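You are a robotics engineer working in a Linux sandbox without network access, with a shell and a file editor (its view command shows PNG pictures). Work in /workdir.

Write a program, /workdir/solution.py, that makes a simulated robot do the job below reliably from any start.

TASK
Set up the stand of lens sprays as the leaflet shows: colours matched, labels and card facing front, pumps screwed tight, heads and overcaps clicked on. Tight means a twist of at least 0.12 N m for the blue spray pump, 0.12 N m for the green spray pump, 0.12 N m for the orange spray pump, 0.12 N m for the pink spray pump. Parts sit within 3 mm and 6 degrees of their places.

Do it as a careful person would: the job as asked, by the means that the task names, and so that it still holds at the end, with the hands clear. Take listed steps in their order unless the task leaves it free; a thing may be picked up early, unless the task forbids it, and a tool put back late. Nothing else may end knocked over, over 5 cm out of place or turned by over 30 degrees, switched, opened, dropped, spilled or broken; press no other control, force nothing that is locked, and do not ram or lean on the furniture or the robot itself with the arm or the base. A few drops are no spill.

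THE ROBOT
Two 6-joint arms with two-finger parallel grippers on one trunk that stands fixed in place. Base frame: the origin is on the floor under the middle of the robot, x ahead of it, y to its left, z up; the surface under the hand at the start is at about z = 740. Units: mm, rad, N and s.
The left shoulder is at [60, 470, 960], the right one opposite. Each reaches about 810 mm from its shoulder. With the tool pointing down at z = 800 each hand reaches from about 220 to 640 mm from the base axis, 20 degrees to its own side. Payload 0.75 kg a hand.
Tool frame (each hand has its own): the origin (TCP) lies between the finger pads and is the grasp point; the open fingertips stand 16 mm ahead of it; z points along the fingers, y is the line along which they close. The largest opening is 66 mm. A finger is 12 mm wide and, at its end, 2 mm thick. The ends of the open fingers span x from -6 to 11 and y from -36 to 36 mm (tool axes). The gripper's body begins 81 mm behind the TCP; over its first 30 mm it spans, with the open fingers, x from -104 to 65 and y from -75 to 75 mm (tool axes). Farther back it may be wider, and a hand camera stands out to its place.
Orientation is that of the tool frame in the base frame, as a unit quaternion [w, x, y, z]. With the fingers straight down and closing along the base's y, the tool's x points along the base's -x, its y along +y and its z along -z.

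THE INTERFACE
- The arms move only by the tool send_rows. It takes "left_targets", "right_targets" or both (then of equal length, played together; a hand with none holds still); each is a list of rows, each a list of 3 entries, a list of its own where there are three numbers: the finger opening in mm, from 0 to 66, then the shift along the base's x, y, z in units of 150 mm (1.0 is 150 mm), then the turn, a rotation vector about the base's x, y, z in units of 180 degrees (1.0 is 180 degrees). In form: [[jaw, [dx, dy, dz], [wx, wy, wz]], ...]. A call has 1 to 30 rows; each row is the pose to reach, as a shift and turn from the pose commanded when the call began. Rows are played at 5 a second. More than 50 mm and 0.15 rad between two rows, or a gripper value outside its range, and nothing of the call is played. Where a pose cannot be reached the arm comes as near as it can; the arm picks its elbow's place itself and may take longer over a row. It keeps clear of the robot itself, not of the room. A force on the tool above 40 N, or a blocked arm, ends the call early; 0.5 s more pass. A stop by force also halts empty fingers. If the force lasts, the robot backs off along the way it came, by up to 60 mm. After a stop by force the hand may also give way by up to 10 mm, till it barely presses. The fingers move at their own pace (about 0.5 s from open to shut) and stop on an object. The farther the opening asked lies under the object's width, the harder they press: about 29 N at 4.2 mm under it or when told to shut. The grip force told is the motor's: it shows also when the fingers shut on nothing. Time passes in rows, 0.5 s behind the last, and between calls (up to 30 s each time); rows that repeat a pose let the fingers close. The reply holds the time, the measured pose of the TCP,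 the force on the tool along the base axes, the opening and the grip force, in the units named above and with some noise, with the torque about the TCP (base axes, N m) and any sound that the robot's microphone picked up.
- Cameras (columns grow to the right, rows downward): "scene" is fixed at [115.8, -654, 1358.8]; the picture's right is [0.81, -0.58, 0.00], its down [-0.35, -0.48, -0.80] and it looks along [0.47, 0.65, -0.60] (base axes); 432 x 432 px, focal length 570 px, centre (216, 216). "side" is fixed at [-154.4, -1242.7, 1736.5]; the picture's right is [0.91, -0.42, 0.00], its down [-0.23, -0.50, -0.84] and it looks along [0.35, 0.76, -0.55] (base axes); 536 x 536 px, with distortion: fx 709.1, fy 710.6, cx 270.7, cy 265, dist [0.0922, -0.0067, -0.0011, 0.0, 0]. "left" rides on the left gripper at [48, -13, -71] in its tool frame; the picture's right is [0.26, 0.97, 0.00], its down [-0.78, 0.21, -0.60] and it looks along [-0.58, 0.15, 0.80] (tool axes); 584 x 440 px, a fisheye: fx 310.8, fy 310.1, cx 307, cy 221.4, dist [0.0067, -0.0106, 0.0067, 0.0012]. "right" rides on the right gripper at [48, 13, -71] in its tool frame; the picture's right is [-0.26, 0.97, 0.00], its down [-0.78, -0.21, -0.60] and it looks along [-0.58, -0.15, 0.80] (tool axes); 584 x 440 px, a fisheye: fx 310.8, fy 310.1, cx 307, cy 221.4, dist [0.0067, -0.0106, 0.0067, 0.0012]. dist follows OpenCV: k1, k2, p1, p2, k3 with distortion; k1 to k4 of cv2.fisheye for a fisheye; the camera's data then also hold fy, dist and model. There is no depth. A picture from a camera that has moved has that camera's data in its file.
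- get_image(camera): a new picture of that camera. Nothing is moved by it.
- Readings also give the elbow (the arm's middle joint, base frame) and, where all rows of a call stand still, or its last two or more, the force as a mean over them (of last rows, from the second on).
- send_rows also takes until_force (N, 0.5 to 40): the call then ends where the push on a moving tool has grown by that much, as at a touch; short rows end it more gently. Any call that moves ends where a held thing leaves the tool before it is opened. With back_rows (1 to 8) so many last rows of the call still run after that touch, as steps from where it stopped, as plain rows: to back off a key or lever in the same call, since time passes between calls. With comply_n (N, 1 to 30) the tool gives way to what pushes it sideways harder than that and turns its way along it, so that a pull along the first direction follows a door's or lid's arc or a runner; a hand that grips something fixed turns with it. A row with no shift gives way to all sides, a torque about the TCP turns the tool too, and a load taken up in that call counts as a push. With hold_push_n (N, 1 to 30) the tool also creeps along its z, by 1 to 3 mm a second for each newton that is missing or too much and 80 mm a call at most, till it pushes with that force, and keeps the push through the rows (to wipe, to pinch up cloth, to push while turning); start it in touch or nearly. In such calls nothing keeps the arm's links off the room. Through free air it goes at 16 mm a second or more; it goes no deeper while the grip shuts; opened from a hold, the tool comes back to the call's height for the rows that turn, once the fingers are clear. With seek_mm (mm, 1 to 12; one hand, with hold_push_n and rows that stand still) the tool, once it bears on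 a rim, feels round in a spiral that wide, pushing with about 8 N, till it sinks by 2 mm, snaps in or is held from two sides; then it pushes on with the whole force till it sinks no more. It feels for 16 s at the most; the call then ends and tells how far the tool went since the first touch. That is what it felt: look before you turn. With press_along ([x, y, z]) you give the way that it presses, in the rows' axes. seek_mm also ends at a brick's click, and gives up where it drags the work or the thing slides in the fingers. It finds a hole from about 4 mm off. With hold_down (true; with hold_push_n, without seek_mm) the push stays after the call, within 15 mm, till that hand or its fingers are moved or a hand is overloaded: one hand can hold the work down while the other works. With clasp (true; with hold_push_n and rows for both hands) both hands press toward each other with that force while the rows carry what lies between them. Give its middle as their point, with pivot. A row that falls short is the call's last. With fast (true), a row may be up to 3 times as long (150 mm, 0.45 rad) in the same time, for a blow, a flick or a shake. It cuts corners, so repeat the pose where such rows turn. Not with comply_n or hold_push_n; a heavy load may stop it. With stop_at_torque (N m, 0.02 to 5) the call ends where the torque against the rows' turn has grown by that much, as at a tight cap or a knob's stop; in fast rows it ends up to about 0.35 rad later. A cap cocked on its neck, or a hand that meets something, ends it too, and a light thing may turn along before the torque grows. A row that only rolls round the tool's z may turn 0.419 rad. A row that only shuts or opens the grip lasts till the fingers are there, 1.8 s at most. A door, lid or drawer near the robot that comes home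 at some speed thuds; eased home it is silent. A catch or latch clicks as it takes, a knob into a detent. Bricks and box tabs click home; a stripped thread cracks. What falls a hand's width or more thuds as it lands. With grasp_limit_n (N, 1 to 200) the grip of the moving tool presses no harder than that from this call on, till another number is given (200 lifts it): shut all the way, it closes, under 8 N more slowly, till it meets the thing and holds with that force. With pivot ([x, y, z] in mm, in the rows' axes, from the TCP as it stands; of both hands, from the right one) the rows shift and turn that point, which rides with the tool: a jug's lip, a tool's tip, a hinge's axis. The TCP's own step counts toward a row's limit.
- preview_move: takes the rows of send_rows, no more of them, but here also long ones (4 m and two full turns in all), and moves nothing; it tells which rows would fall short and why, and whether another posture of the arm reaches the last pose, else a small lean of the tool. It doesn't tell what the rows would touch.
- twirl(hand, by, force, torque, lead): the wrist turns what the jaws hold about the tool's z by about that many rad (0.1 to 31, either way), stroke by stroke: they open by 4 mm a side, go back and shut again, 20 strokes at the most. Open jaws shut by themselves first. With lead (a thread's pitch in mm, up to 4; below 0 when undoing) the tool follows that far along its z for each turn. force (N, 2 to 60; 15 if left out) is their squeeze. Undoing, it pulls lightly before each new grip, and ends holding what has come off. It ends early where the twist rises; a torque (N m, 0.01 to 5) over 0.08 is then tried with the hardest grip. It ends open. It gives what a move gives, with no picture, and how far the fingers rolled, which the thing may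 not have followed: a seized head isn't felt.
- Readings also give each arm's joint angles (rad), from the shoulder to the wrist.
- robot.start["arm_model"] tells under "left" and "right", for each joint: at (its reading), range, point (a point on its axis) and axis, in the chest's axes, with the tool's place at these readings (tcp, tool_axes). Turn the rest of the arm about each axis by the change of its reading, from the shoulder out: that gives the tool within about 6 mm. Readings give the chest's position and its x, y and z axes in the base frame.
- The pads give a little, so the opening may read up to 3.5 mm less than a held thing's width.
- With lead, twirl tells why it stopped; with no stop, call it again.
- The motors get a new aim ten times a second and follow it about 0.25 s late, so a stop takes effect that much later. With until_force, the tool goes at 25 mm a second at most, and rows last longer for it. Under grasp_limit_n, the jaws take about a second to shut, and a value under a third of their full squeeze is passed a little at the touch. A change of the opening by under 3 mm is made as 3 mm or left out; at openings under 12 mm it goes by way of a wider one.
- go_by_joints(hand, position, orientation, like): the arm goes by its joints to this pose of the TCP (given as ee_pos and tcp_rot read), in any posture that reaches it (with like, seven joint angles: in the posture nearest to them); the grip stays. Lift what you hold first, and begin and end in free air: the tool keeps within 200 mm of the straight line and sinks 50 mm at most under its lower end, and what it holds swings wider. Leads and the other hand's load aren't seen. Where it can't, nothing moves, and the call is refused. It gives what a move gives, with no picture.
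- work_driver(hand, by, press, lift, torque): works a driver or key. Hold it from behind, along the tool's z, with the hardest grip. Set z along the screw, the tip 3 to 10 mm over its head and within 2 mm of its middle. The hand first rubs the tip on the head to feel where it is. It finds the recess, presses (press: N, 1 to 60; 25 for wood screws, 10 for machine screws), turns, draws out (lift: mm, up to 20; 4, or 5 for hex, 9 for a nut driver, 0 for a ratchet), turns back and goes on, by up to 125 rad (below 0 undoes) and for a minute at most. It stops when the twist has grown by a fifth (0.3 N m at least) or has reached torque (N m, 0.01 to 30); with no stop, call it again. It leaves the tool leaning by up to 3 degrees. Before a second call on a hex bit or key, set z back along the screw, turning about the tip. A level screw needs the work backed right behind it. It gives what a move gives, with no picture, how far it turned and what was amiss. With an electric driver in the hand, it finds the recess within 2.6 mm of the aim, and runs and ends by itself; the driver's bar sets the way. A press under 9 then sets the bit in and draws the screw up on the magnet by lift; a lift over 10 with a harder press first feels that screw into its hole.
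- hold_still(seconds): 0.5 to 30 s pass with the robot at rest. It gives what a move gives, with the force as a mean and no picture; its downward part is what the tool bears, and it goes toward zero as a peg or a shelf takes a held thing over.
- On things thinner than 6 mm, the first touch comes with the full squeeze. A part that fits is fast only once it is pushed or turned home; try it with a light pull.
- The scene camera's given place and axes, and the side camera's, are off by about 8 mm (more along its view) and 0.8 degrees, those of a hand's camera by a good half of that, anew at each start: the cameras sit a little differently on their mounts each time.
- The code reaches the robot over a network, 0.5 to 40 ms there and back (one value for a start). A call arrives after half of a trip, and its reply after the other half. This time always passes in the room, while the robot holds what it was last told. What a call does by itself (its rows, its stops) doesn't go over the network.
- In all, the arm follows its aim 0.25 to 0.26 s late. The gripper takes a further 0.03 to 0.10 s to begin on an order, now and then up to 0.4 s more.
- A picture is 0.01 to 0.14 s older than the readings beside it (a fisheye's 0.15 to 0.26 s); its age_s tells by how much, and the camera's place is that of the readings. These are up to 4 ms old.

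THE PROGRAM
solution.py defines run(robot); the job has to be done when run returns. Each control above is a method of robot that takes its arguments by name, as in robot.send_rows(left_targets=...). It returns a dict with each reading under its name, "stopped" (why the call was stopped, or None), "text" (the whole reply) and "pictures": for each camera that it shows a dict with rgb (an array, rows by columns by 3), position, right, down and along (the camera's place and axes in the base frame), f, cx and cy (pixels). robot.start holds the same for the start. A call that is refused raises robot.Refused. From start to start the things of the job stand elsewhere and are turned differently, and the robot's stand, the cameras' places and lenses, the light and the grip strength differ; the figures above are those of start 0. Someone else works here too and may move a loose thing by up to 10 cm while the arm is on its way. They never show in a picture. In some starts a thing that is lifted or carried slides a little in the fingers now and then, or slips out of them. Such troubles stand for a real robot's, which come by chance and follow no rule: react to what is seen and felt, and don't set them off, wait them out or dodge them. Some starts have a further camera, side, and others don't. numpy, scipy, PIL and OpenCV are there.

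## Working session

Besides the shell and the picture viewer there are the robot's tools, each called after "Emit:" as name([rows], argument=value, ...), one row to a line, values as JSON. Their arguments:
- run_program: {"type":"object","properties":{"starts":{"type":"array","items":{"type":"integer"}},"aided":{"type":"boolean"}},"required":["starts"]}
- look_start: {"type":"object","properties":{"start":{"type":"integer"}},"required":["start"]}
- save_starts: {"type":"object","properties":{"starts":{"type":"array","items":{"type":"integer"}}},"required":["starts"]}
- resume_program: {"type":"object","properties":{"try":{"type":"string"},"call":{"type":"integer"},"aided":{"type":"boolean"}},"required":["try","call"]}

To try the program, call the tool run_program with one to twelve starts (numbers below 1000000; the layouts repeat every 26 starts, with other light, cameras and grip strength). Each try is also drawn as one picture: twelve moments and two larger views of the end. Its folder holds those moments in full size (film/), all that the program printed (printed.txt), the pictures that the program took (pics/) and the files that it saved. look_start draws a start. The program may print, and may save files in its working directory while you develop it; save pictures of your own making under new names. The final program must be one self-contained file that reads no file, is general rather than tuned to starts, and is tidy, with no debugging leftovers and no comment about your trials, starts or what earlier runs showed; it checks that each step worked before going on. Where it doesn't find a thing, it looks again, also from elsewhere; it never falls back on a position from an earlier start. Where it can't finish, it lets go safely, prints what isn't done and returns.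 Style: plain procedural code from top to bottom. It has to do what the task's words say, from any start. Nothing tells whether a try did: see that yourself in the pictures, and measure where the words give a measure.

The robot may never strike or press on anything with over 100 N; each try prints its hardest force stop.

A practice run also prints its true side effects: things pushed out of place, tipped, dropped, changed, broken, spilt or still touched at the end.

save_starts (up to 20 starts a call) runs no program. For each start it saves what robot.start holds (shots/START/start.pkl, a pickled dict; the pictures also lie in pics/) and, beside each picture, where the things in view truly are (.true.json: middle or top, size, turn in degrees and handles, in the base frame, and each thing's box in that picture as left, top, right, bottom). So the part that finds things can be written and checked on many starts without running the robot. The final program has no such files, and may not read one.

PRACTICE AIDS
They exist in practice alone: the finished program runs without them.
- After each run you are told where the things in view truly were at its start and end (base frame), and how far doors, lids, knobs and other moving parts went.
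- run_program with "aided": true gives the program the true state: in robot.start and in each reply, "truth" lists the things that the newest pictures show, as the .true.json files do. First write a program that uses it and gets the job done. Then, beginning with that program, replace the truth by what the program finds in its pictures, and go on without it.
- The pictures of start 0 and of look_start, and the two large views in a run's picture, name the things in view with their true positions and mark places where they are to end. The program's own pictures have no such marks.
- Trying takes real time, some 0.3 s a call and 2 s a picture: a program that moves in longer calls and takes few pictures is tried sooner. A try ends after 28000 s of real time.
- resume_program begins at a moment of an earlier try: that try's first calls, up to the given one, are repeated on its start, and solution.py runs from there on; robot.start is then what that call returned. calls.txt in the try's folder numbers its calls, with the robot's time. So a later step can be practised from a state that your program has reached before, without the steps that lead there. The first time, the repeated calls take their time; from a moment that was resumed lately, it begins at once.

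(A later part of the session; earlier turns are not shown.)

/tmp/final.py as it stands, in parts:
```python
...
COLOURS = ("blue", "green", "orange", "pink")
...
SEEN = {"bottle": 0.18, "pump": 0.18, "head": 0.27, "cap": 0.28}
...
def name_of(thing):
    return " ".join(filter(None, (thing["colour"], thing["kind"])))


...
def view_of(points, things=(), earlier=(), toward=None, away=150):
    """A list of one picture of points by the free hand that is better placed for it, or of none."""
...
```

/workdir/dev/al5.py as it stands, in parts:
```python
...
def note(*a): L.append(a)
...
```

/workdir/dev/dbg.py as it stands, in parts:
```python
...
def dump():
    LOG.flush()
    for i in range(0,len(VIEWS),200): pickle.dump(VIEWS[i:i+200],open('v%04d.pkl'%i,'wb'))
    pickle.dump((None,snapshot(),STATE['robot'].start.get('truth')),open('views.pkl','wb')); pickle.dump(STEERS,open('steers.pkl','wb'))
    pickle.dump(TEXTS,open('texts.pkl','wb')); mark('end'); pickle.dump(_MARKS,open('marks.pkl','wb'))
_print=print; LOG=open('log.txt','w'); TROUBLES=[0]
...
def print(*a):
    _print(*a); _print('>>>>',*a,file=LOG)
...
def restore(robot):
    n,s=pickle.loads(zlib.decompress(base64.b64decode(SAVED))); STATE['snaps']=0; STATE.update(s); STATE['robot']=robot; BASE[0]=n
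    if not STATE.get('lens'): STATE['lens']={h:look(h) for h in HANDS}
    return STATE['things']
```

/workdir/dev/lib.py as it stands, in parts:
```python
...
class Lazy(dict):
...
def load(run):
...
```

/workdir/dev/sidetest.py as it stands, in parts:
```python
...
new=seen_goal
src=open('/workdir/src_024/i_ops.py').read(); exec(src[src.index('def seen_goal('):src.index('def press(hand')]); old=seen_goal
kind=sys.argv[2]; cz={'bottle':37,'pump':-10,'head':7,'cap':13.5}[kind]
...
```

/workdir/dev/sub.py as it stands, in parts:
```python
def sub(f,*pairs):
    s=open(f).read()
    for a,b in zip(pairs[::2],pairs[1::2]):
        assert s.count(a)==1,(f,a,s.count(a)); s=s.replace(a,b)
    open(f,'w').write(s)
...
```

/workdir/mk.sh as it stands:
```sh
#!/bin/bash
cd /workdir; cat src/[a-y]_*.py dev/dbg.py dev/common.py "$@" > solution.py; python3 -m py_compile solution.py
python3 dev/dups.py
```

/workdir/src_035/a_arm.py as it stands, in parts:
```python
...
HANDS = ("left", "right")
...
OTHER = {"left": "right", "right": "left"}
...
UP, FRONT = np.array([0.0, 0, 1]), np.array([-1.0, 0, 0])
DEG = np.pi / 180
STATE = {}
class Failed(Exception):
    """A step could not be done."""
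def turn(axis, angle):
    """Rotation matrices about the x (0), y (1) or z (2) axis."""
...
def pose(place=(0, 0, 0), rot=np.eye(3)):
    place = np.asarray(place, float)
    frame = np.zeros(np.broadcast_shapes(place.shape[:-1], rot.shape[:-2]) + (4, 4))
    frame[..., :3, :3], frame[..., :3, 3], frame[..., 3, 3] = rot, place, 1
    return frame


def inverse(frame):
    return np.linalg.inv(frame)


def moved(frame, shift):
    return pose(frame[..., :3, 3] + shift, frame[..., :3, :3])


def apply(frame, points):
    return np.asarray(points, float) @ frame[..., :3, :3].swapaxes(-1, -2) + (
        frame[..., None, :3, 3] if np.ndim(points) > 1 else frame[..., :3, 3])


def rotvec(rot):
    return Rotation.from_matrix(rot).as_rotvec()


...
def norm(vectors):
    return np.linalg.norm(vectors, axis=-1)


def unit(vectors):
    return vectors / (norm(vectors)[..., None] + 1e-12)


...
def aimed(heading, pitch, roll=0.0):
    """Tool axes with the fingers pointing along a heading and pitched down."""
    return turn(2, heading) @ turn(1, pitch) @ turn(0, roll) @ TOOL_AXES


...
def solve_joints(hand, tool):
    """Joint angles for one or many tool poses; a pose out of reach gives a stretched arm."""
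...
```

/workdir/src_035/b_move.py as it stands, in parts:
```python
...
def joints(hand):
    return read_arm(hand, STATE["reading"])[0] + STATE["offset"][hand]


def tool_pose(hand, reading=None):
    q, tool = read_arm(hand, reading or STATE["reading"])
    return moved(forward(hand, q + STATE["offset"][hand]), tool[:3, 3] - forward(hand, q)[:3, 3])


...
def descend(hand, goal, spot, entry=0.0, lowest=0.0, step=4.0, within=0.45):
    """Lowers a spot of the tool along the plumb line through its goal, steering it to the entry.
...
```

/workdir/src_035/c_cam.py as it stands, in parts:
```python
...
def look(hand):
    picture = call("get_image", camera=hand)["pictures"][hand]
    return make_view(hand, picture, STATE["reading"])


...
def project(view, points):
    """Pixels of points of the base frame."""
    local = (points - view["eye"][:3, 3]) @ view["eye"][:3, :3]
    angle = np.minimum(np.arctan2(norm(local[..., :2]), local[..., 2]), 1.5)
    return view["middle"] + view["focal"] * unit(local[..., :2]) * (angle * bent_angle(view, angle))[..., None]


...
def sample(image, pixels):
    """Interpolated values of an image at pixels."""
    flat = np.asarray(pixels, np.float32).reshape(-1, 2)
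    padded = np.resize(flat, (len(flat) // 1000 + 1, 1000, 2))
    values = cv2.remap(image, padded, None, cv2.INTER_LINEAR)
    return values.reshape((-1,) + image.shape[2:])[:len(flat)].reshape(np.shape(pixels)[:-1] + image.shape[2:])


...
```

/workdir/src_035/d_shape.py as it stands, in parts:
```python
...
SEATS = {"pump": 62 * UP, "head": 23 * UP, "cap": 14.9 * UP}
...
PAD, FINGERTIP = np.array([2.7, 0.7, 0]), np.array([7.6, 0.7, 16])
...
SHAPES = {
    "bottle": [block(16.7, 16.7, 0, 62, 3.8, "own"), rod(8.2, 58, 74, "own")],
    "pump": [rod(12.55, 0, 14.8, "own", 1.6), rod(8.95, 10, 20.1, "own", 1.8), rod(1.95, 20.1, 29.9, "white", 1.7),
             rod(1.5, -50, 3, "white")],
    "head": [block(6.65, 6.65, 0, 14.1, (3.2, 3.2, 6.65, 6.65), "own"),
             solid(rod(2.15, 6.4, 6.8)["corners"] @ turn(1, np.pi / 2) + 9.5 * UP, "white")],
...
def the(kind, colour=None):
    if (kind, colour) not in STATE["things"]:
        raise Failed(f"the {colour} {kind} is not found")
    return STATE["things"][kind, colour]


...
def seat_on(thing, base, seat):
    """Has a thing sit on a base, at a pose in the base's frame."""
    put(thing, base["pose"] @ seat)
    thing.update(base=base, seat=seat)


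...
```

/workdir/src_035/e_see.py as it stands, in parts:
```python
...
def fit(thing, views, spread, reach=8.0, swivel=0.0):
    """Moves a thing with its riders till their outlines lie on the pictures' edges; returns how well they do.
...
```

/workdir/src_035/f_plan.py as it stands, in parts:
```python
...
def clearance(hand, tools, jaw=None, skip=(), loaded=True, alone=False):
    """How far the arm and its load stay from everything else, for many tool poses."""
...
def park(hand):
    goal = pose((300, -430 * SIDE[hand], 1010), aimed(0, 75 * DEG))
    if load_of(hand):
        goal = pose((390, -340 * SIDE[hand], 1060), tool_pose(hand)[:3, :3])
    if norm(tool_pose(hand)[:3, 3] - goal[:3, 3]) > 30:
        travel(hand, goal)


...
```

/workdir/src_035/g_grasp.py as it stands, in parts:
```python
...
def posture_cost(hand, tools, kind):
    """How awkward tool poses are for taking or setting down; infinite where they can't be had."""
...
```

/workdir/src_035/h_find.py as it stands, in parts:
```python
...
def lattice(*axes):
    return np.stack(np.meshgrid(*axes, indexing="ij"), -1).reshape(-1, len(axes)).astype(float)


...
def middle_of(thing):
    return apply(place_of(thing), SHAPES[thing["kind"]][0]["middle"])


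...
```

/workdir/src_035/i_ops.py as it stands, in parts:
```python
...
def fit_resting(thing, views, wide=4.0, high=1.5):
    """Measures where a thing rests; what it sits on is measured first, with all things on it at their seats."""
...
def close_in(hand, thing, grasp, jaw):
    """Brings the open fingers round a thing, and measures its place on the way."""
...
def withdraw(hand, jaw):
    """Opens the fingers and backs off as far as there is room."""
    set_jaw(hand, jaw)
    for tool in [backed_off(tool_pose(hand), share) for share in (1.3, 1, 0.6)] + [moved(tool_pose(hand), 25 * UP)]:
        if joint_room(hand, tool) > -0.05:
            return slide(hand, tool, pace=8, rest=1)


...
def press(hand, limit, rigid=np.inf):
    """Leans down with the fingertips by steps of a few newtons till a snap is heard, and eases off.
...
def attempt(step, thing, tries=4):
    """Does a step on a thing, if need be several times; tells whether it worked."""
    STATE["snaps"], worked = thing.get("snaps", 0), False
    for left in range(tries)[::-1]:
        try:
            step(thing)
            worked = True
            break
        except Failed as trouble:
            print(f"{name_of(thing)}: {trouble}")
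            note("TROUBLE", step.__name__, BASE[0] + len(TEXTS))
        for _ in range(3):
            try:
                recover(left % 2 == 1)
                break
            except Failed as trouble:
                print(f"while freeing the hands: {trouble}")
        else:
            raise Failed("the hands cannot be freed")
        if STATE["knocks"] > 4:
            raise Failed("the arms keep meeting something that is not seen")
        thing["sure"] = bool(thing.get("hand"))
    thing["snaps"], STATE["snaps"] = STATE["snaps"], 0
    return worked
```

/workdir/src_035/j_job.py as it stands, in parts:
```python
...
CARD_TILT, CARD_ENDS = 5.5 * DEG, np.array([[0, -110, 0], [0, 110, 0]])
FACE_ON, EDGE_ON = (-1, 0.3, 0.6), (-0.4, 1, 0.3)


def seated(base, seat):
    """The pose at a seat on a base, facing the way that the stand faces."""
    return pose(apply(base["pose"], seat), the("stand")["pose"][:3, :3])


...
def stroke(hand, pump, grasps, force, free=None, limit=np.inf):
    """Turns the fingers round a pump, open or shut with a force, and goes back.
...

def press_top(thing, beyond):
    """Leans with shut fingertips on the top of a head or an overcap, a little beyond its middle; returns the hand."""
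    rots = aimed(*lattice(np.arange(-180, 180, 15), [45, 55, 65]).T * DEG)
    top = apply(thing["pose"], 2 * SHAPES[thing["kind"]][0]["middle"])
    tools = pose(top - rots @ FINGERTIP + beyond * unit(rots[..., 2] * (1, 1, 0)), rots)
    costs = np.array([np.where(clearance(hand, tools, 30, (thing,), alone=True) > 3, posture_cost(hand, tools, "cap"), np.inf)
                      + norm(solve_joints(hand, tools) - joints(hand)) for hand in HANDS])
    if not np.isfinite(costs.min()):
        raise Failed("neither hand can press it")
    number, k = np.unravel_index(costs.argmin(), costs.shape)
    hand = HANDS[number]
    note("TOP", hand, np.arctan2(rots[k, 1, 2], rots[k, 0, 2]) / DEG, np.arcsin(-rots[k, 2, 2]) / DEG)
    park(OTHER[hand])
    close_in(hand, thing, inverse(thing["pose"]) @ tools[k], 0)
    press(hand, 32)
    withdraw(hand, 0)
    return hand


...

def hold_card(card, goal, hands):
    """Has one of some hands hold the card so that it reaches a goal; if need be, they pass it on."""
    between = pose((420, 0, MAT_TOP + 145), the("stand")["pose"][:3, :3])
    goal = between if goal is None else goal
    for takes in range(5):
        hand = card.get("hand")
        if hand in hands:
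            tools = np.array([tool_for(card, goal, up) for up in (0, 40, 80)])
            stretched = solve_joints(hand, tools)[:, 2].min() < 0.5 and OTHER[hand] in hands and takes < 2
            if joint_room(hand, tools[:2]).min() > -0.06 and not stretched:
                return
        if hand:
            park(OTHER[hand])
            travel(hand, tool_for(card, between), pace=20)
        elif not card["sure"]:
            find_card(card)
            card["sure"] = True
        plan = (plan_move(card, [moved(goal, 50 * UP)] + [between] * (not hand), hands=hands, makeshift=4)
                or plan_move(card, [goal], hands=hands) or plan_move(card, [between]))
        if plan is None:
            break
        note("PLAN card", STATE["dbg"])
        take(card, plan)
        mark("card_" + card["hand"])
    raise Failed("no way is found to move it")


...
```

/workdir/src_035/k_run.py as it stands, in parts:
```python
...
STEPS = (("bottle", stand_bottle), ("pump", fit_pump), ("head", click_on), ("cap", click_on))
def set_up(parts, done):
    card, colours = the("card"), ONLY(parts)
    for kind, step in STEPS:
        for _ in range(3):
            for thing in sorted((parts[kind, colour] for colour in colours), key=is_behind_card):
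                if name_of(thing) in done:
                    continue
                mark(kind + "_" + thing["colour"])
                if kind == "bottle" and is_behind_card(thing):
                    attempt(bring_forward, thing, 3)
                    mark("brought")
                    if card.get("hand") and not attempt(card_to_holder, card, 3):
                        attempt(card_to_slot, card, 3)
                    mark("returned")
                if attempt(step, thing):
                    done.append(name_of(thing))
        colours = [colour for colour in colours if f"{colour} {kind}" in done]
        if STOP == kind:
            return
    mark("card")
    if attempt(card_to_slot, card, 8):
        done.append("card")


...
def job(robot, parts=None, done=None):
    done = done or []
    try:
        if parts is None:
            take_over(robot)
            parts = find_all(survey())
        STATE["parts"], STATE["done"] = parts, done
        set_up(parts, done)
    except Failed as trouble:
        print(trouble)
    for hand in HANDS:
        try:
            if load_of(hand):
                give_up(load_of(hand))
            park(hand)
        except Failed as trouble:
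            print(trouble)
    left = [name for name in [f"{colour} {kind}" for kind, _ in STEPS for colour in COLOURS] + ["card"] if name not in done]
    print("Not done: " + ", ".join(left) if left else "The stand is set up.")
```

```bash
cd /workdir && cat > dev/hy2.py <<'E'
exec(open('/workdir/dev/lib.py').read())
import re
allv=[]
for d in sorted(sum([glob.glob(f'/workdir/runs/{r}_*') for r in sys.argv[1:]],[])):
    run=d.split('/')[-1]
    try: V,tr=load(run)
    except Exception as e: continue
    o=[]
    for l in open(d+'/log.txt'):
        m=re.match(r'\s*(\d+) RESULT (\w+) head \[.*?\] (\S+)',l)
        if not m: continue
        i,c,y=int(m[1])-1,m[2],float(m[3])
        t=[x for x in V[i]['truth'] or [] if x['name']==c+' spray head']
        if not t: continue
        sy=rotvec(V[i]['things']['stand',None]['pose'][:3,:3])[2]/DEG
        ty=t[0]['yaw']+90-sy
        o.append('%s v%d %5.1f/%5.1f%s'%(c[0],i,y,ty,'*' if abs(y-ty)>2.5 else ' ')); allv.append((y,ty))
    if o: print(run,' | '.join(o))
a=np.array(allv); print(len(a),(a[:,0]-a[:,1]).mean(),(a[:,0]-a[:,1]).std(), np.sort(np.abs(a[:,1]))[-15:])
E
ls runs | cut -c1-3 | uniq -c | tr '\n' ' '; python3 dev/hy2.py 029 030 032 034
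```

```text
      1 003       4 004       1 005       1 006       2 007       1 008       1 009       1 010       1 011       1 012       1 013       1 014       1 015       1 016      12 017       3 018       3 019       6 020       1 021      12 022      12 023      12 024      12 025      12 026      12 028      12 029      12 030      12 031      12 032      12 033      12 034      12 035 029_start131 b v291   0.5/  2.1  | g v327   9.8/ 14.9* | o v346  -0.8/  0.5  | p v360  -0.4/ -0.5 
029_start133 b v305  -0.8/  0.8  | g v321   1.2/  2.9  | o v335  -1.3/ -3.5  | p v349   4.2/ -1.2*
029_start136 b v308   8.2/ 18.8* | g v328   0.2/  3.5* | o v342   0.2/  4.3* | p v360   0.0/  1.6 
029_start137 b v329  -0.5/ -0.4  | g v349  -2.4/ -4.3  | o v363  -0.6/ -1.2  | p v375   0.4/  1.7 
029_start139 b v250   0.0/  1.9  | g v264   2.7/  2.4  | o v285  -1.3/  0.2  | p v297   1.6/  0.5 
029_start140 b v252   1.0/  2.5  | g v266   2.3/  4.2  | o v280  -2.5/ -2.8  | p v303   2.0/  2.5 
029_start141 b v293   0.4/  0.2  | g v313  -1.3/ -3.7  | o v329  -1.0/  0.5  | p v343  -0.3/ -1.7 
029_start143 b v240  -0.8/ -0.4  | g v260  -2.3/ -2.3  | o v274  -0.7/  1.0  | p v288   1.4/  1.9 
029_start144 b v284  12.9/ 13.6  | g v300  10.9/ 15.6* | o v314  11.3/ 16.3* | p v328   9.5/ 15.4*
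029_start146 b v234   0.4/ -0.6  | b v239   0.7/ -2.6* | b v244  -0.7/ -3.6* | b v251  -2.0/ -3.6  | b v256  -4.3/ -4.7  | g v273  -1.2/  2.7* | o v289  -0.0/  0.6  | p v307   1.0/ -0.3 
029_start150 b v322   0.9/  1.1  | g v342   2.5/  0.0  | o v358   1.9/  2.8  | p v372   0.4/  0.1 
029_start152 b v269  -2.4/ -1.1  | g v283   1.5/  4.1* | o v299  -0.1/  0.9  | p v313   5.8/  0.8*
030_start17 p v122  -1.1/  2.3*
030_start4 g v104   3.2/  4.7 
030_start5 p v146  -0.1/  1.4  | p v151   0.4/  1.4 
032_start1 o v190   0.7/  0.2  | b v215   0.8/  3.3 
032_start10 b v201   3.8/  1.1* | g v215   1.1/  2.9 
032_start11 b v183   0.3/ -0.9 
032_start14 p v218  -0.6/ -1.1  | g v241   2.7/  2.5 
032_start16 p v162  -0.8/ -1.2  | o v197  -0.6/ -0.5 
032_start20 o v187  -2.0/  1.2* | b v211  -0.2/ -0.2 
032_start22 b v161  -1.0/  0.7  | p v180   1.3/  1.4 
032_start24 g v204   0.2/ -0.3  | o v248  -1.4/ -3.5 
032_start3 o v183   0.2/ -1.3  | b v203   1.1/ -0.4 
032_start6 p v248  -0.4/  0.3  | o v264  -0.1/  0.8 
032_start7 p v202   0.6/  1.2 
032_start9 o v176  -0.9/ -1.8  | p v196   0.1/ -0.8 
034_start185 b v167   4.9/  3.8  | b v172   2.1/  3.6  | o v188  -0.3/ -2.1 
034_start194 o v150  -3.9/ -0.9* | o v161   0.4/  2.0  | b v179   1.7/  5.1*
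034_start30 o v143  -3.1/ -1.7  | o v148  -3.5/ -2.8  | o v153  -4.0/ -4.7  | o v161  -3.6/ -5.7  | g v181   4.3/  1.1*
034_start31 b v168   1.6/  0.5  | b v173  -0.5/  0.8  | o v193  -0.5/  0.2 
034_start34 g v135   1.7/  3.9  | p v149   1.3/ -0.9 
034_start35 b v142  -0.3/ -0.1  | b v147  -0.2/ -2.0  | g v163  -1.2/  0.9 
034_start39 o v150  -0.5/  0.7  | o v155   0.8/  0.8  | p v173   0.4/  1.4 
034_start40 o v181   3.5/  3.5  | g v197   2.2/  3.2 
034_start43 p v166  -1.4/  0.8  | p v171  -2.0/ -0.3  | p v176  -2.9/ -0.1* | o v192   0.7/  2.0 
034_start45 g v161   1.6/  4.5* | g v166   5.0/  4.5  | b v186   0.3/ -1.3 
109 -0.5398294917436811 2.2210987932679056 [ 4.28  4.3   4.52  4.55  4.68  4.71  4.72  5.06  5.65 13.65 14.91 15.42 15.63 16.34 18.84]
```

```bash
cd /workdir/src && python3 - <<'E'
exec(open('/workdir/dev/sub.py').read())
sub('j_job.py','''def press_top(thing, beyond):
    """Leans with shut fingertips on the top of a head or an overcap, a little beyond its middle; returns the hand."""
    rots = aimed(*lattice(np.arange(-180, 180, 15), [45, 55, 65]).T * DEG)
    top = apply(thing["pose"], 2 * SHAPES[thing["kind"]][0]["middle"])
    tools = pose(top - rots @ FINGERTIP + beyond * unit(rots[..., 2] * (1, 1, 0)), rots)
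    costs = np.array([np.where(clearance(hand, tools, 30, (thing,), alone=True) > 3, posture_cost(hand, tools, "cap"), np.inf)
                      + norm(solve_joints(hand, tools) - joints(hand)) for hand in HANDS])
    if not np.isfinite(costs.min()):
        raise Failed("neither hand can press it")
    number, k = np.unravel_index(costs.argmin(), costs.shape)
    hand = HANDS[number]
    note("TOP", hand, np.arctan2(rots[k, 1, 2], rots[k, 0, 2]) / DEG, np.arcsin(-rots[k, 2, 2]) / DEG)
    park(OTHER[hand])
    close_in(hand, thing, inverse(thing["pose"]) @ tools[k], 0)
    press(hand, 32)
    withdraw(hand, 0)
    return hand
''','''def reach_for(thing, tools, jaw, extra=0.0):
    """Closes in on a part of a spray in the easiest of some tool poses; returns the hand."""
    costs = np.array([np.where(clearance(hand, tools, 30, (thing,), alone=True) > 3, posture_cost(hand, tools, "cap"), np.inf)
                      + norm(solve_joints(hand, tools) - joints(hand)) + extra for hand in HANDS])
    if not np.isfinite(costs.min()):
        raise Failed("neither hand can reach it")
    number, k = np.unravel_index(costs.argmin(), costs.shape)
    hand = HANDS[number]
    note("TOP", hand, np.arctan2(tools[k, 1, 2], tools[k, 0, 2]) / DEG, np.arcsin(-tools[k, 2, 2]) / DEG)
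    park(OTHER[hand])
    close_in(hand, thing, inverse(thing["pose"]) @ tools[k], jaw)
    return hand


def press_top(thing, beyond):
    """Leans with shut fingertips on the top of a head or an overcap, a little beyond its middle; returns the hand."""
    top = apply(thing["pose"], 2 * SHAPES[thing["kind"]][0]["middle"])
    hand = reach_for(thing, pose(top - SLANTS @ FINGERTIP + beyond * unit(SLANTS[..., 2] * (1, 1, 0)), SLANTS), 0)
    press(hand, 32)
    withdraw(hand, 0)
    return hand
''','''FACE_ON, EDGE_ON = (-1, 0.3, 0.6), (-0.4, 1, 0.3)
''','''FACE_ON, EDGE_ON = (-1, 0.3, 0.6), (-0.4, 1, 0.3)
SLANTS = aimed(*lattice(np.arange(-180, 180, 15), [45, 55, 65]).T * DEG)
''')
E
cd /workdir; cat > dev/tw.py <<'E'


def tr(hand):
    v=look(hand)
    for t in TRUTH[0]:
        if t['name'].startswith(COL) and 'overcap' not in t['name']: _print('  TRUE',t['name'],t['centre'],t['yaw'],t['tilt'])
    return v
COL='blue'
def run(robot):
  try:
    restore(robot); head=the('head',COL)
    tools=pose(apply(head['pose'],10*UP)-SLANTS@(PAD+(0,0,10.5)),SLANTS)
    hand=reach_for(head,tools,26,-12*SLANTS[:,:,2]@head['pose'][:3,0])
    for force,ang in ((5,-15),(5,15),(8,-15),(8,15),(12,-8),(12,8)):
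        _print(force,ang); v=tr(hand); fit_resting(head,[v],1.5,1)
        _print(' est',rotvec(head['pose'][:3,:3])[2]/DEG)
        grasps=pose(rot=turn(2,np.linspace(0,ang*DEG,3)))@moved(tool_pose(hand),-head['pose'][:3,3])
        keep=tool_pose(hand)
        _print(' tw',np.array(stroke(hand,head,grasps,force,np.zeros(3))))
        descend(hand,keep,PAD+(0,0,10),within=.8)
    tr(hand); withdraw(hand,26); tr(hand)
  finally: dump()
E
python3 dev/save.py 034_start35 head_green && ./mk.sh dev/stop.py dev/saved.py dev/tw.py
```

```text
call 766
dups ['call', 'look']
```

Emit:
resume_program(try="034_start35", call=766, aided=true)

```text
start 35: the program ran to its end; ended at 1086 s after 90 calls; force stops 0; side effects: none; picture: runs/036_start35/film.png
truly, at the start (base frame, mm): blue atomiser bottle middle [306.0, 208.0, 786.0], turned 49.0 degrees; green atomiser bottle middle [391.0, 139.0, 786.0], turned -100.0 degrees; orange atomiser bottle middle [371.0, 7.0, 786.0], turned -70.0 degrees; pink atomiser bottle middle [316.0, 298.0, 786.0], turned 157.0 degrees; header card middle [590.0, 180.0, 835.0], turned -90.0 degrees; blue spray pump middle [588.0, -115.0, 795.0], turned -90.0 degrees; blue spray head middle [429.0, -244.0, 756.0], turned 168.0 degrees; blue overcap middle [383.0, -170.0, 762.0], turned -90.0 degrees; green spray pump middle [588.0, -235.0, 795.0], turned -90.0 degrees; green spray head middle [503.0, -235.0, 756.0], turned -90.0 degrees; green overcap middle [323.0, -189.0, 760.0], turned 2.0 degrees; orange spray pump middle [588.0, -55.0, 795.0], turned -90.0 degrees; orange spray head middle [443.0, -170.0, 756.0], turned -90.0 degrees; orange overcap middle [366.0, -246.0, 760.0], turned -120.0 degrees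; pink spray pump middle [588.0, -175.0, 795.0], turned -90.0 degrees; pink spray head middle [503.0, -170.0, 756.0], turned -90.0 degrees
truly, at the end (base frame, mm): blue atomiser bottle middle [463.0, 108.0, 796.0], turned -91.0 degrees; green atomiser bottle middle [462.0, 49.0, 796.0], turned -93.0 degrees; orange atomiser bottle middle [371.0, 7.0, 786.0], turned -71.0 degrees; pink atomiser bottle middle [316.0, 298.0, 786.0], turned 157.0 degrees; header card middle [588.0, 180.0, 835.0], turned -90.0 degrees; blue spray pump middle [463.0, 108.0, 811.0], turned -46.0 degrees; blue spray head middle [463.0, 108.0, 851.0], turned -93.0 degrees; blue overcap middle [383.0, -170.0, 762.0], turned -90.0 degrees; green spray pump middle [462.0, 49.0, 811.0], turned -2.0 degrees; green spray head middle [503.0, -235.0, 756.0], turned -90.0 degrees; green overcap middle [323.0, -191.0, 760.0], turned -89.0 degrees; orange spray pump middle [588.0, -55.0, 795.0], turned -90.0 degrees; orange spray head middle [443.0, -170.0, 756.0], turned -90.0 degrees; orange overcap middle [368.0, -247.0, 760.0], turned -30.0 degrees; pink spray pump middle [588.0, -175.0, 795.0], turned -90.0 degrees; pink spray head middle [503.0, -170.0, 756.0], turned -90.0 degrees
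5 -15
  TRUE blue atomiser bottle [463.0, 109.0, 796.0] -91.0 0
  TRUE blue spray pump [463.0, 109.0, 811.0] -47.0 0
  TRUE blue spray head [463.0, 109.0, 851.0] -92.0 3
 est -1.731361067666473
 tw [0.24 0.27]
5 15
  TRUE blue atomiser bottle [463.0, 109.0, 796.0] -93.0 0
  TRUE blue spray pump [463.0, 109.0, 811.0] -48.0 0
  TRUE blue spray head [463.0, 109.0, 851.0] -105.0 1
 est -2.6334762696196496
 tw [-0.23 -0.2 ]
8 -15
  TRUE blue atomiser bottle [463.0, 109.0, 796.0] -89.0 0
  TRUE blue spray pump [463.0, 109.0, 811.0] -45.0 0
  TRUE blue spray head [463.0, 109.0, 851.0] -90.0 1
 est 0.6459584054992931
 tw [0.24 0.21]
8 15
  TRUE blue atomiser bottle [463.0, 108.0, 796.0] -92.0 0
  TRUE blue spray pump [463.0, 108.0, 811.0] -47.0 0
  TRUE blue spray head [463.0, 108.0, 851.0] -106.0 1
 est -5.004864480578646
 tw [-0.21 -0.18]
12 -8
  TRUE blue atomiser bottle [463.0, 108.0, 796.0] -91.0 0
  TRUE blue spray pump [463.0, 108.0, 811.0] -46.0 0
  TRUE blue spray head [463.0, 108.0, 851.0] -92.0 1
 est -1.4630369046563523
 tw [0.23 0.23]
12 8
  TRUE blue atomiser bottle [463.0, 109.0, 796.0] -92.0 0
  TRUE blue spray pump [463.0, 109.0, 811.0] -48.0 0
  TRUE blue spray head [463.0, 109.0, 851.0] -101.0 1
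 est -8.139113000750264
 tw [-0.13 -0.19]
  TRUE blue atomiser bottle [463.0, 108.0, 796.0] -91.0 0
  TRUE blue spray pump [463.0, 108.0, 811.0] -46.0 0
  TRUE blue spray head [463.0, 108.0, 851.0] -93.0 2
  TRUE blue atomiser bottle [463.0, 108.0, 796.0] -91.0 0
  TRUE blue spray pump [463.0, 108.0, 811.0] -46.0 0
  TRUE blue spray head [463.0, 108.0, 851.0] -93.0 2
```

```bash
cd /workdir && cp dev/solution_035.py solution.py && cat > dev/hy3.py <<'E'
exec(open('/workdir/dev/lib.py').read())
import re,copy
cases=[]
for d in sorted(sum([glob.glob(f'/workdir/runs/{r}_*') for r in ('026','028','029','030','032','034')],[])):
    run=d.split('/')[-1]
    try: V,tr=load(run)
    except Exception as e: continue
    for l in open(d+'/log.txt'):
        m=re.match(r'\s*(\d+) RESULT (\w+) head \[(.*?)\] (\S+)',l)
        if not m: continue
        i,c,y=int(m[1])-1,m[2],float(m[4])
        t=[x for x in V[i].get('truth') or [] if x['name']==c+' spray head']
        if not t or t[0]['centre'][2]>852.5 or t[0]['centre'][2]<850: continue
        th=V[i]['things']
        if not th['head',c].get('base'): continue
        vs=[{k:v for k,v in dict(V[j]).items() if k not in('things','truth')} for j in (i-1,i) if not V[j]['things']['head',c].get('hand')]
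        cases.append((run,i,c,t[0]['yaw']+90,t[0]['tilt'],th,vs))
V,tr=load('036_start35')
for i,v in enumerate(V):
    t=[x for x in v['truth'] if x['name']=='blue spray head']
    if t: cases.append(('036_start35',i,'blue',t[0]['yaw']+90,t[0]['tilt'],v['things'],[{k:x for k,x in dict(v).items() if k not in('things','truth')}]))
pickle.dump(cases,open('/tmp/hcases.pkl','wb')); print(len(cases),np.sort([abs(c[3]) for c in cases])[-40:])
E
python3 dev/hy3.py; cat src/c_cam.py | sed -n 1,80p; grep -n "def watch" -A48 src/*.py
```

```text
# ---------------------------------------------------------------- cameras

def make_view(hand, picture, reading):
    """A hand camera's picture together with the arm's readings at that moment."""
    q, tool = read_arm(hand, reading)
    left, _, right = np.linalg.svd(np.array([picture["right"], picture["down"], picture["along"]]).T)
    view = {"hand": hand, "rgb": np.asarray(picture["rgb"], np.uint8), "q": q,
            "slip": tool[:3, 3] - forward(hand, q)[:3, 3],
            "mount": inverse(tool) @ pose(picture["position"], left @ right),
            "focal": np.array([picture["f"], picture["fy"]]),
            "middle": np.array([picture["cx"], picture["cy"]]), "dist": np.asarray(picture["dist"]),
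            "hands": {h: (tool_pose(h, reading), reading[h + "_grip_width"]) for h in HANDS}}
    place_view(view, STATE["offset"][hand], STATE["mount"][hand])
    return view


def camera_pose(view, offset, mount):
    tool = moved(forward(view["hand"], view["q"] + offset), view["slip"])
    return tool, tool @ pose(view["mount"][:3, 3] + mount[:3], spin(mount[3:]) @ view["mount"][:3, :3])


def place_view(view, offset, mount):
    tool, view["eye"] = camera_pose(view, offset, mount)
    view["hands"][view["hand"]] = (tool, view["hands"][view["hand"]][1])


def look(hand):
    picture = call("get_image", camera=hand)["pictures"][hand]
    return make_view(hand, picture, STATE["reading"])


def bent_angle(view, angle):
    k = view["dist"]
    return 1 + angle ** 2 * (k[0] + angle ** 2 * (k[1] + angle ** 2 * (k[2] + angle ** 2 * k[3])))


def project(view, points):
    """Pixels of points of the base frame."""
    local = (points - view["eye"][:3, 3]) @ view["eye"][:3, :3]
    angle = np.minimum(np.arctan2(norm(local[..., :2]), local[..., 2]), 1.5)
    return view["middle"] + view["focal"] * unit(local[..., :2]) * (angle * bent_angle(view, angle))[..., None]


def local_rays(view, pixels):
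    flat = (np.asarray(pixels, float) - view["middle"]) / view["focal"]
    angle = norm(flat)
    for _ in range(5):
        angle = norm(flat) / bent_angle(view, angle)
    return np.concatenate([unit(flat) * np.sin(angle)[..., None], np.cos(angle)[..., None]], -1)


def rays(view, pixels):
    return local_rays(view, pixels) @ view["eye"][:3, :3].T


def in_picture(view, pixels, margin=2):
    rows, columns = view["rgb"].shape[:2]
    return ((pixels >= margin) & (pixels <= (columns - 1 - margin, rows - 1 - margin))).all(-1) & (
        norm((pixels - view["middle"]) / view["focal"]) < 1.05)


def sample(image, pixels):
    """Interpolated values of an image at pixels."""
    flat = np.asarray(pixels, np.float32).reshape(-1, 2)
    padded = np.resize(flat, (len(flat) // 1000 + 1, 1000, 2))
    values = cv2.remap(image, padded, None, cv2.INTER_LINEAR)
    return values.reshape((-1,) + image.shape[2:])[:len(flat)].reshape(np.shape(pixels)[:-1] + image.shape[2:])


def pattern(view, points):
    """The colours at sets of points, without their mean and scaled to length 1."""
    colours = sample(view["rgb"], project(view, points)).astype(float)
    return unit((colours - colours.mean(-2, keepdims=True)).reshape(colours.shape[:-2] + (-1,)))


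# ---------------------------------------------------------------- self-calibration
# The readings are off by an angle at each joint, and each camera sits a little askew.
# Both are found by bundle adjustment over picture features seen from many postures.

def feature_tracks(views):
src/f_plan.py:128:def watch(hand, points, things=(), earlier=(), toward=None, away=150, sinking=0.0):
src/f_plan.py-129-    """A list of one picture of points on things from a new direction, or of none; the other hand keeps room for sinking."""
src/f_plan.py-130-    headings, pitches, aways, slants = (grid.ravel() for grid in np.meshgrid(
src/f_plan.py-131-        np.arange(-180, 180, 12) * DEG, np.arange(30, 116, 12) * DEG, (115, 150, 200, 270), (0.25, 0.45)))
src/f_plan.py-132-    rots, middle, lens = aimed(headings, pitches), np.mean(points, 0), STATE["lens"][hand]
src/f_plan.py-133-    sights = np.c_[-np.sin(slants), np.full(len(slants), -0.1 * SIDE[hand]), np.cos(slants)]
src/f_plan.py-134-    tools = pose(middle - (rots @ (lens["mount"][:3, 3] + aways[:, None] * sights)[..., None])[..., 0], rots)
src/f_plan.py-135-    eyes = tools @ lens["mount"]
src/f_plan.py-136-    backs = unit(eyes[:, :3, 3] - middle)
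src/f_plan.py-137-    cost = 0.6 * norm((solve_joints(hand, tools) - joints(hand)) * (2, 2, 2, 0.6, 0.6, 0.4)) + np.abs(aways - away) / 35
src/f_plan.py-138-    for view in earlier:
src/f_plan.py-139-        cost += 20 * np.maximum(np.abs(backs @ unit(view["eye"][:3, 3] - middle)) - 0.45, 0) ** 2
src/f_plan.py-140-    if toward is not None:
src/f_plan.py-141-        cost += 8 * (1 - backs @ unit(np.asarray(toward, float)))
src/f_plan.py-142-    order = np.argsort(cost)
src/f_plan.py-143-    order = order[(joint_room(hand, tools[order]) > 0.06) & (tools[order, 2, 3] > MAT_TOP + 100)]
src/f_plan.py-144-    for part in np.array_split(order, len(order) // 150 + 1):
src/f_plan.py-145-        part = part[clearance(hand, tools[part]) > 16]
src/f_plan.py-146-        if len(part) and sinking:
src/f_plan.py-147-            part = part[clearance(hand, moved(tools[part], sinking * UP)) > 10]
src/f_plan.py-148-        for k in part:
src/f_plan.py-149-            view = dict(lens, eye=eyes[k], hands={h: (tools[k] if h == hand else tool_pose(h), opening(h)) for h in HANDS})
src/f_plan.py-150-            if in_picture(view, project(view, points), 25).all() and in_sight(view, points, things).all() and route(hand, tools[k]):
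src/f_plan.py-151-                travel(hand, tools[k])
src/f_plan.py-152-                return [look(hand)]
src/f_plan.py-153-    return []
--
src/j_job.py:288:def watch_corner(card, base, place, corner, toward):
src/j_job.py-289-    """A list of one picture of a groove's end and the card over it."""
src/j_job.py-290-    points = apply(base["pose"] @ place, [corner + 20 * UP, 0.8 * corner + 100 * UP])
src/j_job.py-291-    return watch(OTHER[card["hand"]], points, [card, base], (), np.multiply(toward, (1, np.sign(corner[1]), 1)), 200)
src/j_job.py-292-
src/j_job.py-293-
src/j_job.py-294-def find_groove(card, tilted, corner, depth, sweep):
src/j_job.py-295-    """Lowers a corner of the card onto a groove and sweeps it across; tells whether it drops in."""
src/j_job.py-296-    asides = list(sweep * np.array([0, 0, 1, 2, 1, 0, -1, -2]))
src/j_job.py-297-    for up in (21, 17, 13):
src/j_job.py-298-        slide(card["hand"], tool_for(card, tilted, depth + up), pace=4)
src/j_job.py-299-    for _ in range(22):
src/j_job.py-300-        across, _, height = corner_miss(card, tilted, corner) - depth * UP
src/j_job.py-301-        if height < -3:
src/j_job.py-302-            return abs(across) < 4.5
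src/j_job.py-303-        asides = asides[int(height < 1):]
src/j_job.py-304-        if not asides:
src/j_job.py-305-            break
src/j_job.py-306-        astray = asides[0] - across
src/j_job.py-307-        drop = 1.5 if height < 1 else np.clip(height + (-3 if abs(astray) > 0.7 else 1), 0, 3)
src/j_job.py-308-        swing_corner(card, corner, np.clip(0.8 * astray, -3, 3), drop)
src/j_job.py-309-    return False
src/j_job.py-310-
src/j_job.py-311-
src/j_job.py-312-def sink_corner(card, tilted, corner, depth, lowest):
src/j_job.py-313-    """Lowers a corner that has dropped into a groove to a height; tells whether it is well inside."""
src/j_job.py-314-    note(" SINK")
src/j_job.py-315-    height = (apply(place_of(card), corner) - apply(tilted, corner))[2]
src/j_job.py-316-    for _ in range(7):
src/j_job.py-317-        swing_corner(card, corner, 0, np.clip(height - lowest, 1, 3.5))
src/j_job.py-318-        height = corner_miss(card, tilted, corner, True)[2]
src/j_job.py-319-        if height < lowest + 1.5:
src/j_job.py-320-            break
src/j_job.py-321-    return height < depth - 6
src/j_job.py-322-
src/j_job.py-323-
src/j_job.py-324-def dip_corner(card, base, place, depth, lowest, hands):
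src/j_job.py-325-    """Sinks the tilted card's far corner to a height in a groove, a little short of its end; returns that corner."""
src/j_job.py-326-    hold_card(card, base["pose"] @ place, hands)
src/j_job.py-327-    hand, far = card["hand"], SIDE[card["hand"]]
src/j_job.py-328-    corner = np.array([0, 110 * far, 0])
src/j_job.py-329-    slanted = place @ pose(corner - (0, 10 * far, 0), turn(0, -CARD_TILT * far)) @ pose(-corner)
src/j_job.py-330-    park(OTHER[hand])
src/j_job.py-331-    travel(hand, tool_for(card, base["pose"] @ slanted, depth + 25), pace=20)
src/j_job.py-332-    for sweep in (0.8, -1.0, 1.3):
src/j_job.py-333-        views = watch_corner(card, base, place, corner, FACE_ON) + watch_corner(card, base, place, corner, EDGE_ON)
src/j_job.py-334-        fit_over_groove(card, base, views, 4, 2.5)
src/j_job.py-335-        fit_resting(base, views[-1:], 0.7, 0.5)
src/j_job.py-336-        mark("card_over")Traceback (most recent call last):
  File "/workdir/dev/hy3.py", line 15, in <module>
    if not th['head',c].get('base'): continue
           ~~^^^^^^^^^^
KeyError: ('head', 'pink')
```

```bash
cd /workdir && sed -i "s/if not th\['head',c\].get('base'): continue/if not th.get(('head',c),{}).get('base'): continue/; s/if not V\[j\]\['things'\]\['head',c\].get('hand')/if not V[j]['things'].get(('head',c),{}).get('hand')/" dev/hy3.py && python3 dev/hy3.py
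cat > dev/hy4.py <<'E'
exec(open('/workdir/dev/lib.py').read())
import copy
def note(*a): pass
cases=pickle.load(open('/tmp/hcases.pkl','rb'))
def yaw(t): return rotvec(t['pose'][:3,:3])[2]/DEG
def wide(head,views,sp=0.3):
    return fit(head,views,[0.7,0.7,0.7,0.0,0.0,sp],4)
def multi(head,views):
    b=head['pose']; tr=[]
    for a in (0,-0.25,0.25,-0.5,0.5):
        head['pose']=b@pose(rot=turn(2,a)); tr.append((fit(head,views,[0.7,0.7,0.7,0,0,0.12],3),head['pose']))
    q,head['pose']=max(tr,key=lambda t:t[0]); return q
def nozzle_turn(head,view):
    angles=np.arange(-75,76,3)*DEG
    grid=lattice(angles,np.arange(6.5,12.6,0.5))
    normals=turn(2,grid[:,0])@FRONT
    pts=apply(head['pose'],6.8*normals+grid[:,1:]*UP)
    facing=(unit(view['eye'][:3,3]-pts)*(normals@head['pose'][:3,:3].T)).sum(1)
    rgb=sample(view['rgb'],project(view,pts))+12.0
    w=rgb.min(1)/rgb.max(1); ok=facing>0.25
    lo,hi=np.percentile(w[ok],30),np.percentile(w[ok],98)
    wt=np.clip((w-lo)/(hi-lo)-0.4,0,1)*ok
    return (wt@grid[:,0])/wt.sum(),hi-lo
R=[]
for run,i,c,ty,tilt,th,vs in cases[int(sys.argv[1])::2]:
    vs=[Lazy(v) for v in vs]; row=[ty]
    STATE['things']=copy.deepcopy(th); head=the('head',c); base=head['base']
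    seat_on(head,base,inverse(base['pose'])@seated(base,SEATS['head'])); q=fit_resting(head,vs,1.5,2.5); b=head['pose']; row.append(yaw(head))
    if q<0.27: continue
    for f in (wide,multi):
        head['pose']=b; f(head,vs); row.append(yaw(head))
    row.append(yaw(head)+nozzle_turn(head,vs[0])[0]/DEG)
    s=vs[0]['eye'][:3,3]-middle_of(head)
    R.append((run,i,c,row,norm(s),np.arctan2(-s[1],-s[0])/DEG,np.arcsin(unit(s)[2])/DEG,tilt))
pickle.dump(R,open(f'/tmp/hr{sys.argv[1]}.pkl','wb'))
E
time (python3 dev/hy4.py 0 & python3 dev/hy4.py 1; wait)
cat > dev/hy5.py <<'E'
import pickle,numpy as np
np.set_printoptions(precision=1,suppress=True,linewidth=170)
R=pickle.load(open('/tmp/hr0.pkl','rb'))+pickle.load(open('/tmp/hr1.pkl','rb')); R.sort(key=lambda r:r[:2])
a=np.array([r[3] for r in R]); e=a[:,1:]-a[:,:1]
print(len(a),'med',np.median(abs(e),0),'p90',np.percentile(abs(e),90,axis=0),'p98',np.percentile(abs(e),98,axis=0),'mean',np.median(e,0))
for r,x in zip(R,e):
    if abs(r[3][0])>6 and r[0]>'029' or abs(x[-2:]).max()>5: print(*r[:3],np.array(r[3]),np.array(r[4:]))
E
python3 dev/hy5.py
```

```text
188 [ 4.  4.  4.  4.  4.  4.  4.  4.  4.  4.  4.  4.  4.  4.  4.  4.  4.  4.  4.  5.  5.  5.  5.  5.  5.  6.  6.  6.  6.  6.  6.  6.  7.  7. 11. 13. 13. 15. 16. 16.]
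186 med [0.9 0.9 1.1 1.7] p90 [3.1 3.  2.8 5.7] p98 [ 4.4  4.1  4.1 22.5] mean [-0.3 -0.3 -0.5 -0.2]
026_start102 276 blue [ -3.   -2.3  -2.5  -2.5 -16.2] [149.9 -16.5  46.8   1. ]
026_start84 313 green [ 2.  -0.5 -0.4  0.3 -3.2] [137.2  38.4  38.6   1. ]
026_start91 248 blue [ 0.  -0.6 -0.7 -0.7  6.3] [134.5   6.1  43.7   1. ]
026_start92 288 blue [-4.  -2.3 -2.4 -4.2  1.4] [133.8 -38.6  42.9   2. ]
028_start106 236 blue [2.  2.1 2.2 2.2 7.4] [141.8  11.7  45.3   1. ]
028_start119 285 blue [-5.  -2.7 -2.9 -2.9  1.5] [128.5 -43.5  41.8   1. ]
029_start131 327 green [13.   8.1 11.7 10.7 12.8] [149.8   1.5  56.7   1. ]
029_start133 305 blue [ 1.   0.6  0.6 -0.1  7.1] [150.   10.3  46.2   1. ]
029_start136 308 blue [16.   6.  14.8 14.4 35.8] [124.4  26.1  30.9   5. ]
029_start136 342 orange [ 2.  -2.4 -2.3 -1.2 -4.6] [134.3  35.3  51.4   2. ]
029_start144 284 blue [ 3.   2.7  5.3  5.8 14.6] [131.7 -23.4  44.4   2. ]
029_start146 273 green [ 1.  -2.8 -3.4 -4.1  3.8] [127.3  63.5  32.6   4. ]
029_start150 372 pink [ 1.   1.   0.4 -1.7 12.8] [130.5  70.6  43.6   2. ]
030_start17 122 pink [ 2.  -1.4 -2.1 -3.2  9.8] [131.   66.3  50.7   4. ]
032_start10 201 blue [ 1.   0.5 -0.   0.  12.6] [143.6   7.4  45.2   1. ]
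034_start194 179 blue [ 4.   0.9  0.7  1.7 -2.1] [136.1  37.   54.1   2. ]
036_start35 1 blue [-2.  -0.8 -1.4 -1.3 13. ] [137.1   4.9  33.8   3. ]
036_start35 2 blue [-2.  -1.2 -2.1 -3.9 12.8] [109.5   7.   26.2   3. ]
036_start35 3 blue [-2.  -0.9 -1.9 -3.1 22.6] [94.7  7.5 19.7  3. ]
036_start35 5 blue [ 0.   0.8  0.9 -0.  25.9] [95.6  7.1 20.4  1. ]
036_start35 7 blue [-2.  -1.  -1.2 -1.2 28.7] [95.9  6.  21.   1. ]
036_start35 8 blue [-11.   -7.1 -11.  -12.   10.6] [96.1  5.9 21.1  1. ]
036_start35 9 blue [-3.  -1.7 -1.9 -3.  34.7] [97.8  6.3 21.4  2. ]
036_start35 10 blue [-3.  -2.1 -2.5 -3.6 18.2] [141.3   4.8  35.    2. ]
real	2m4.312s
user	4m4.913s
sys	0m0.826s
```

```bash
cd /workdir/src && python3 - <<'E'
exec(open('/workdir/dev/sub.py').read())
sub('j_job.py','''def hold_card(card, goal, hands):
''','''def nozzle_heading(head):
    """Looks from the front by how much a head on its pump is turned aside."""
    pump, trials = head["base"], []
    views = view_of(middle_of(head)[None], [head], toward=0.4 * UP - the("stand")["pose"][:3, 0], away=115)
    fit_resting(pump, views, 1, 1)
    for angle in np.arange(-45, 46, 15) * DEG:
        head["pose"] = seated(pump, SEATS["head"]) @ pose(rot=turn(2, angle))
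        trials.append((fit(head, views, [0.7, 0.7, 0.7, 0, 0, 0.12], 3), head["pose"]))
    quality, frame = max(trials, key=lambda trial: trial[0])
    seat_on(head, pump, inverse(pump["pose"]) @ frame)
    note("NOZZLE", name_of(head), np.array([trial[0] for trial in trials]), rotvec(frame[:3, :3])[2] / DEG)
    if quality < SEEN["head"]:
        raise Failed("it is not seen from the front")
    return rotvec(frame[:3, :3] @ the("stand")["pose"][:3, :3].T)[2]


def face_front(head):
    """Turns a head on its stem till the nozzle faces the front, with a grip too light to undo the pump."""
    for left in range(4)[::-1]:
        yaw = nozzle_heading(head)
        if abs(yaw) < (4 if left else 6) * DEG:
            return
        if left:
            tools = pose(apply(head["pose"], 10 * UP) - SLANTS @ (PAD + (0, 0, 10.5)), SLANTS)
            hand = reach_for(head, tools, 26, -12 * SLANTS[:, :, 2] @ head["pose"][:3, 0])
            stroke(hand, head, pose(rot=turn(2, np.linspace(0, -yaw, 3))) @ moved(tool_pose(hand), -head["pose"][:3, 3]), 5)
            withdraw(hand, 36)
    raise Failed("its nozzle does not face the front")


def hold_card(card, goal, hands):
''')
sub('i_ops.py','''thing["snaps"], STATE["snaps"] = STATE["snaps"], 0''','''thing["snaps"], STATE["snaps"] = 0 if worked else STATE["snaps"], 0''')
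sub('k_run.py','''                    done.append(name_of(thing))
''','''                    done.append(name_of(thing))
                    if kind == "head" and attempt(face_front, thing, 2):
                        done.append(thing["colour"] + " nozzle")
''','''    left = [name for name in [f"{colour} {kind}" for kind, _ in STEPS for colour in COLOURS] + ["card"] if name not in done]
''','''    names = [f"{colour} {part}" for part in ("bottle", "pump", "head", "nozzle", "cap") for colour in COLOURS] + ["card"]
    left = [name for name in names if name not in done]
''')
E
cd /workdir; cat dev/final.py; cat > dev/tw.py <<'E'


def say(col):
    _print('   TRUE',[(t['name'].split()[-1],t['centre'][2],t['yaw'],t['tilt']) for t in TRUTH[0] if t['name'].startswith(col) and 'overcap' not in t['name']])
_nh=nozzle_heading
def nozzle_heading(head):
    y=_nh(head); v=VIEWS[-1]; s=v['eye'][:3,3]-middle_of(head)
    _print(' est %.1f'%(y/DEG),'stand %.1f'%(rotvec(the('stand')['pose'][:3,:3])[2]/DEG),v['hand'],np.array([norm(s),np.arctan2(-s[1],-s[0])/DEG,np.arcsin(unit(s)[2])/DEG])); say(head['colour']); return y
def spoil(head,ang):
    tools=pose(apply(head['pose'],10*UP)-SLANTS@(PAD+(0,0,10.5)),SLANTS)
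    hand=reach_for(head,tools,26,-12*SLANTS[:,:,2]@head['pose'][:3,0])
    stroke(hand,head,pose(rot=turn(2,np.linspace(0,ang*DEG,3)))@moved(tool_pose(hand),-head['pose'][:3,3]),5); withdraw(hand,36)
def run(robot):
  try:
    restore(robot); head=the('head','blue'); head['snaps']=0
    for ang in (22,-9,-38):
        _print('SPOIL',ang); spoil(head,ang); _print(attempt(face_front,head,2))
    head=STATE['parts']['head','green']
    _print('green',attempt(click_on,head),attempt(face_front,head,2))
    for ang in (8,):
        _print('SPOIL',ang); spoil(head,ang); _print(attempt(face_front,head,2))
  finally: dump()
E
./mk.sh dev/stop.py dev/saved.py dev/tw.py
```

```text
# builds the tidy program from src/ : python3 dev/final.py OUT
import ast,glob,re,sys
s=''.join(open(f).read() for f in sorted(glob.glob('/workdir/src/[a-y]_*.py')))
drop=set()
for n in ast.walk(ast.parse(s)):
    if isinstance(n,(ast.Expr,ast.Assign)):
        t=ast.get_source_segment(s,n) if n.end_lineno-n.lineno<3 else ''
        if re.match(r'note\(|mark\(|trace = |trace\.append|STATE\["dbg"\] = |b = thing\["pose"\]$|STATE\["parts"\]',t): drop|=set(range(n.lineno,n.end_lineno+1))
s=''.join(l for i,l in enumerate(s.splitlines(True),1) if i not in drop)
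for a,b in [('ONLY(parts)','COLOURS'),('        if STOP == kind:\n            return\n',''),
  ('def job(robot, parts=None, done=None):\n    done = done or []\n','def run(robot):\n    done = []\n'),
  ('''        if parts is None:
            take_over(robot)
            parts = find_all(survey())
        set_up(parts, done)
''','''        take_over(robot)
        set_up(find_all(survey()), done)
''')]:
    assert s.count(a)==1,a
    s=s.replace(a,b)
s=re.sub(r'\n{4,}','\n\n\n',s)
s=re.sub(r'(?<!\n)\n\n?(# -{20})',r'\n\n\n\1',s)
open(sys.argv[1],'w').write(s.rstrip('\n')+'\n')
dups ['call', 'look', 'nozzle_heading']
```

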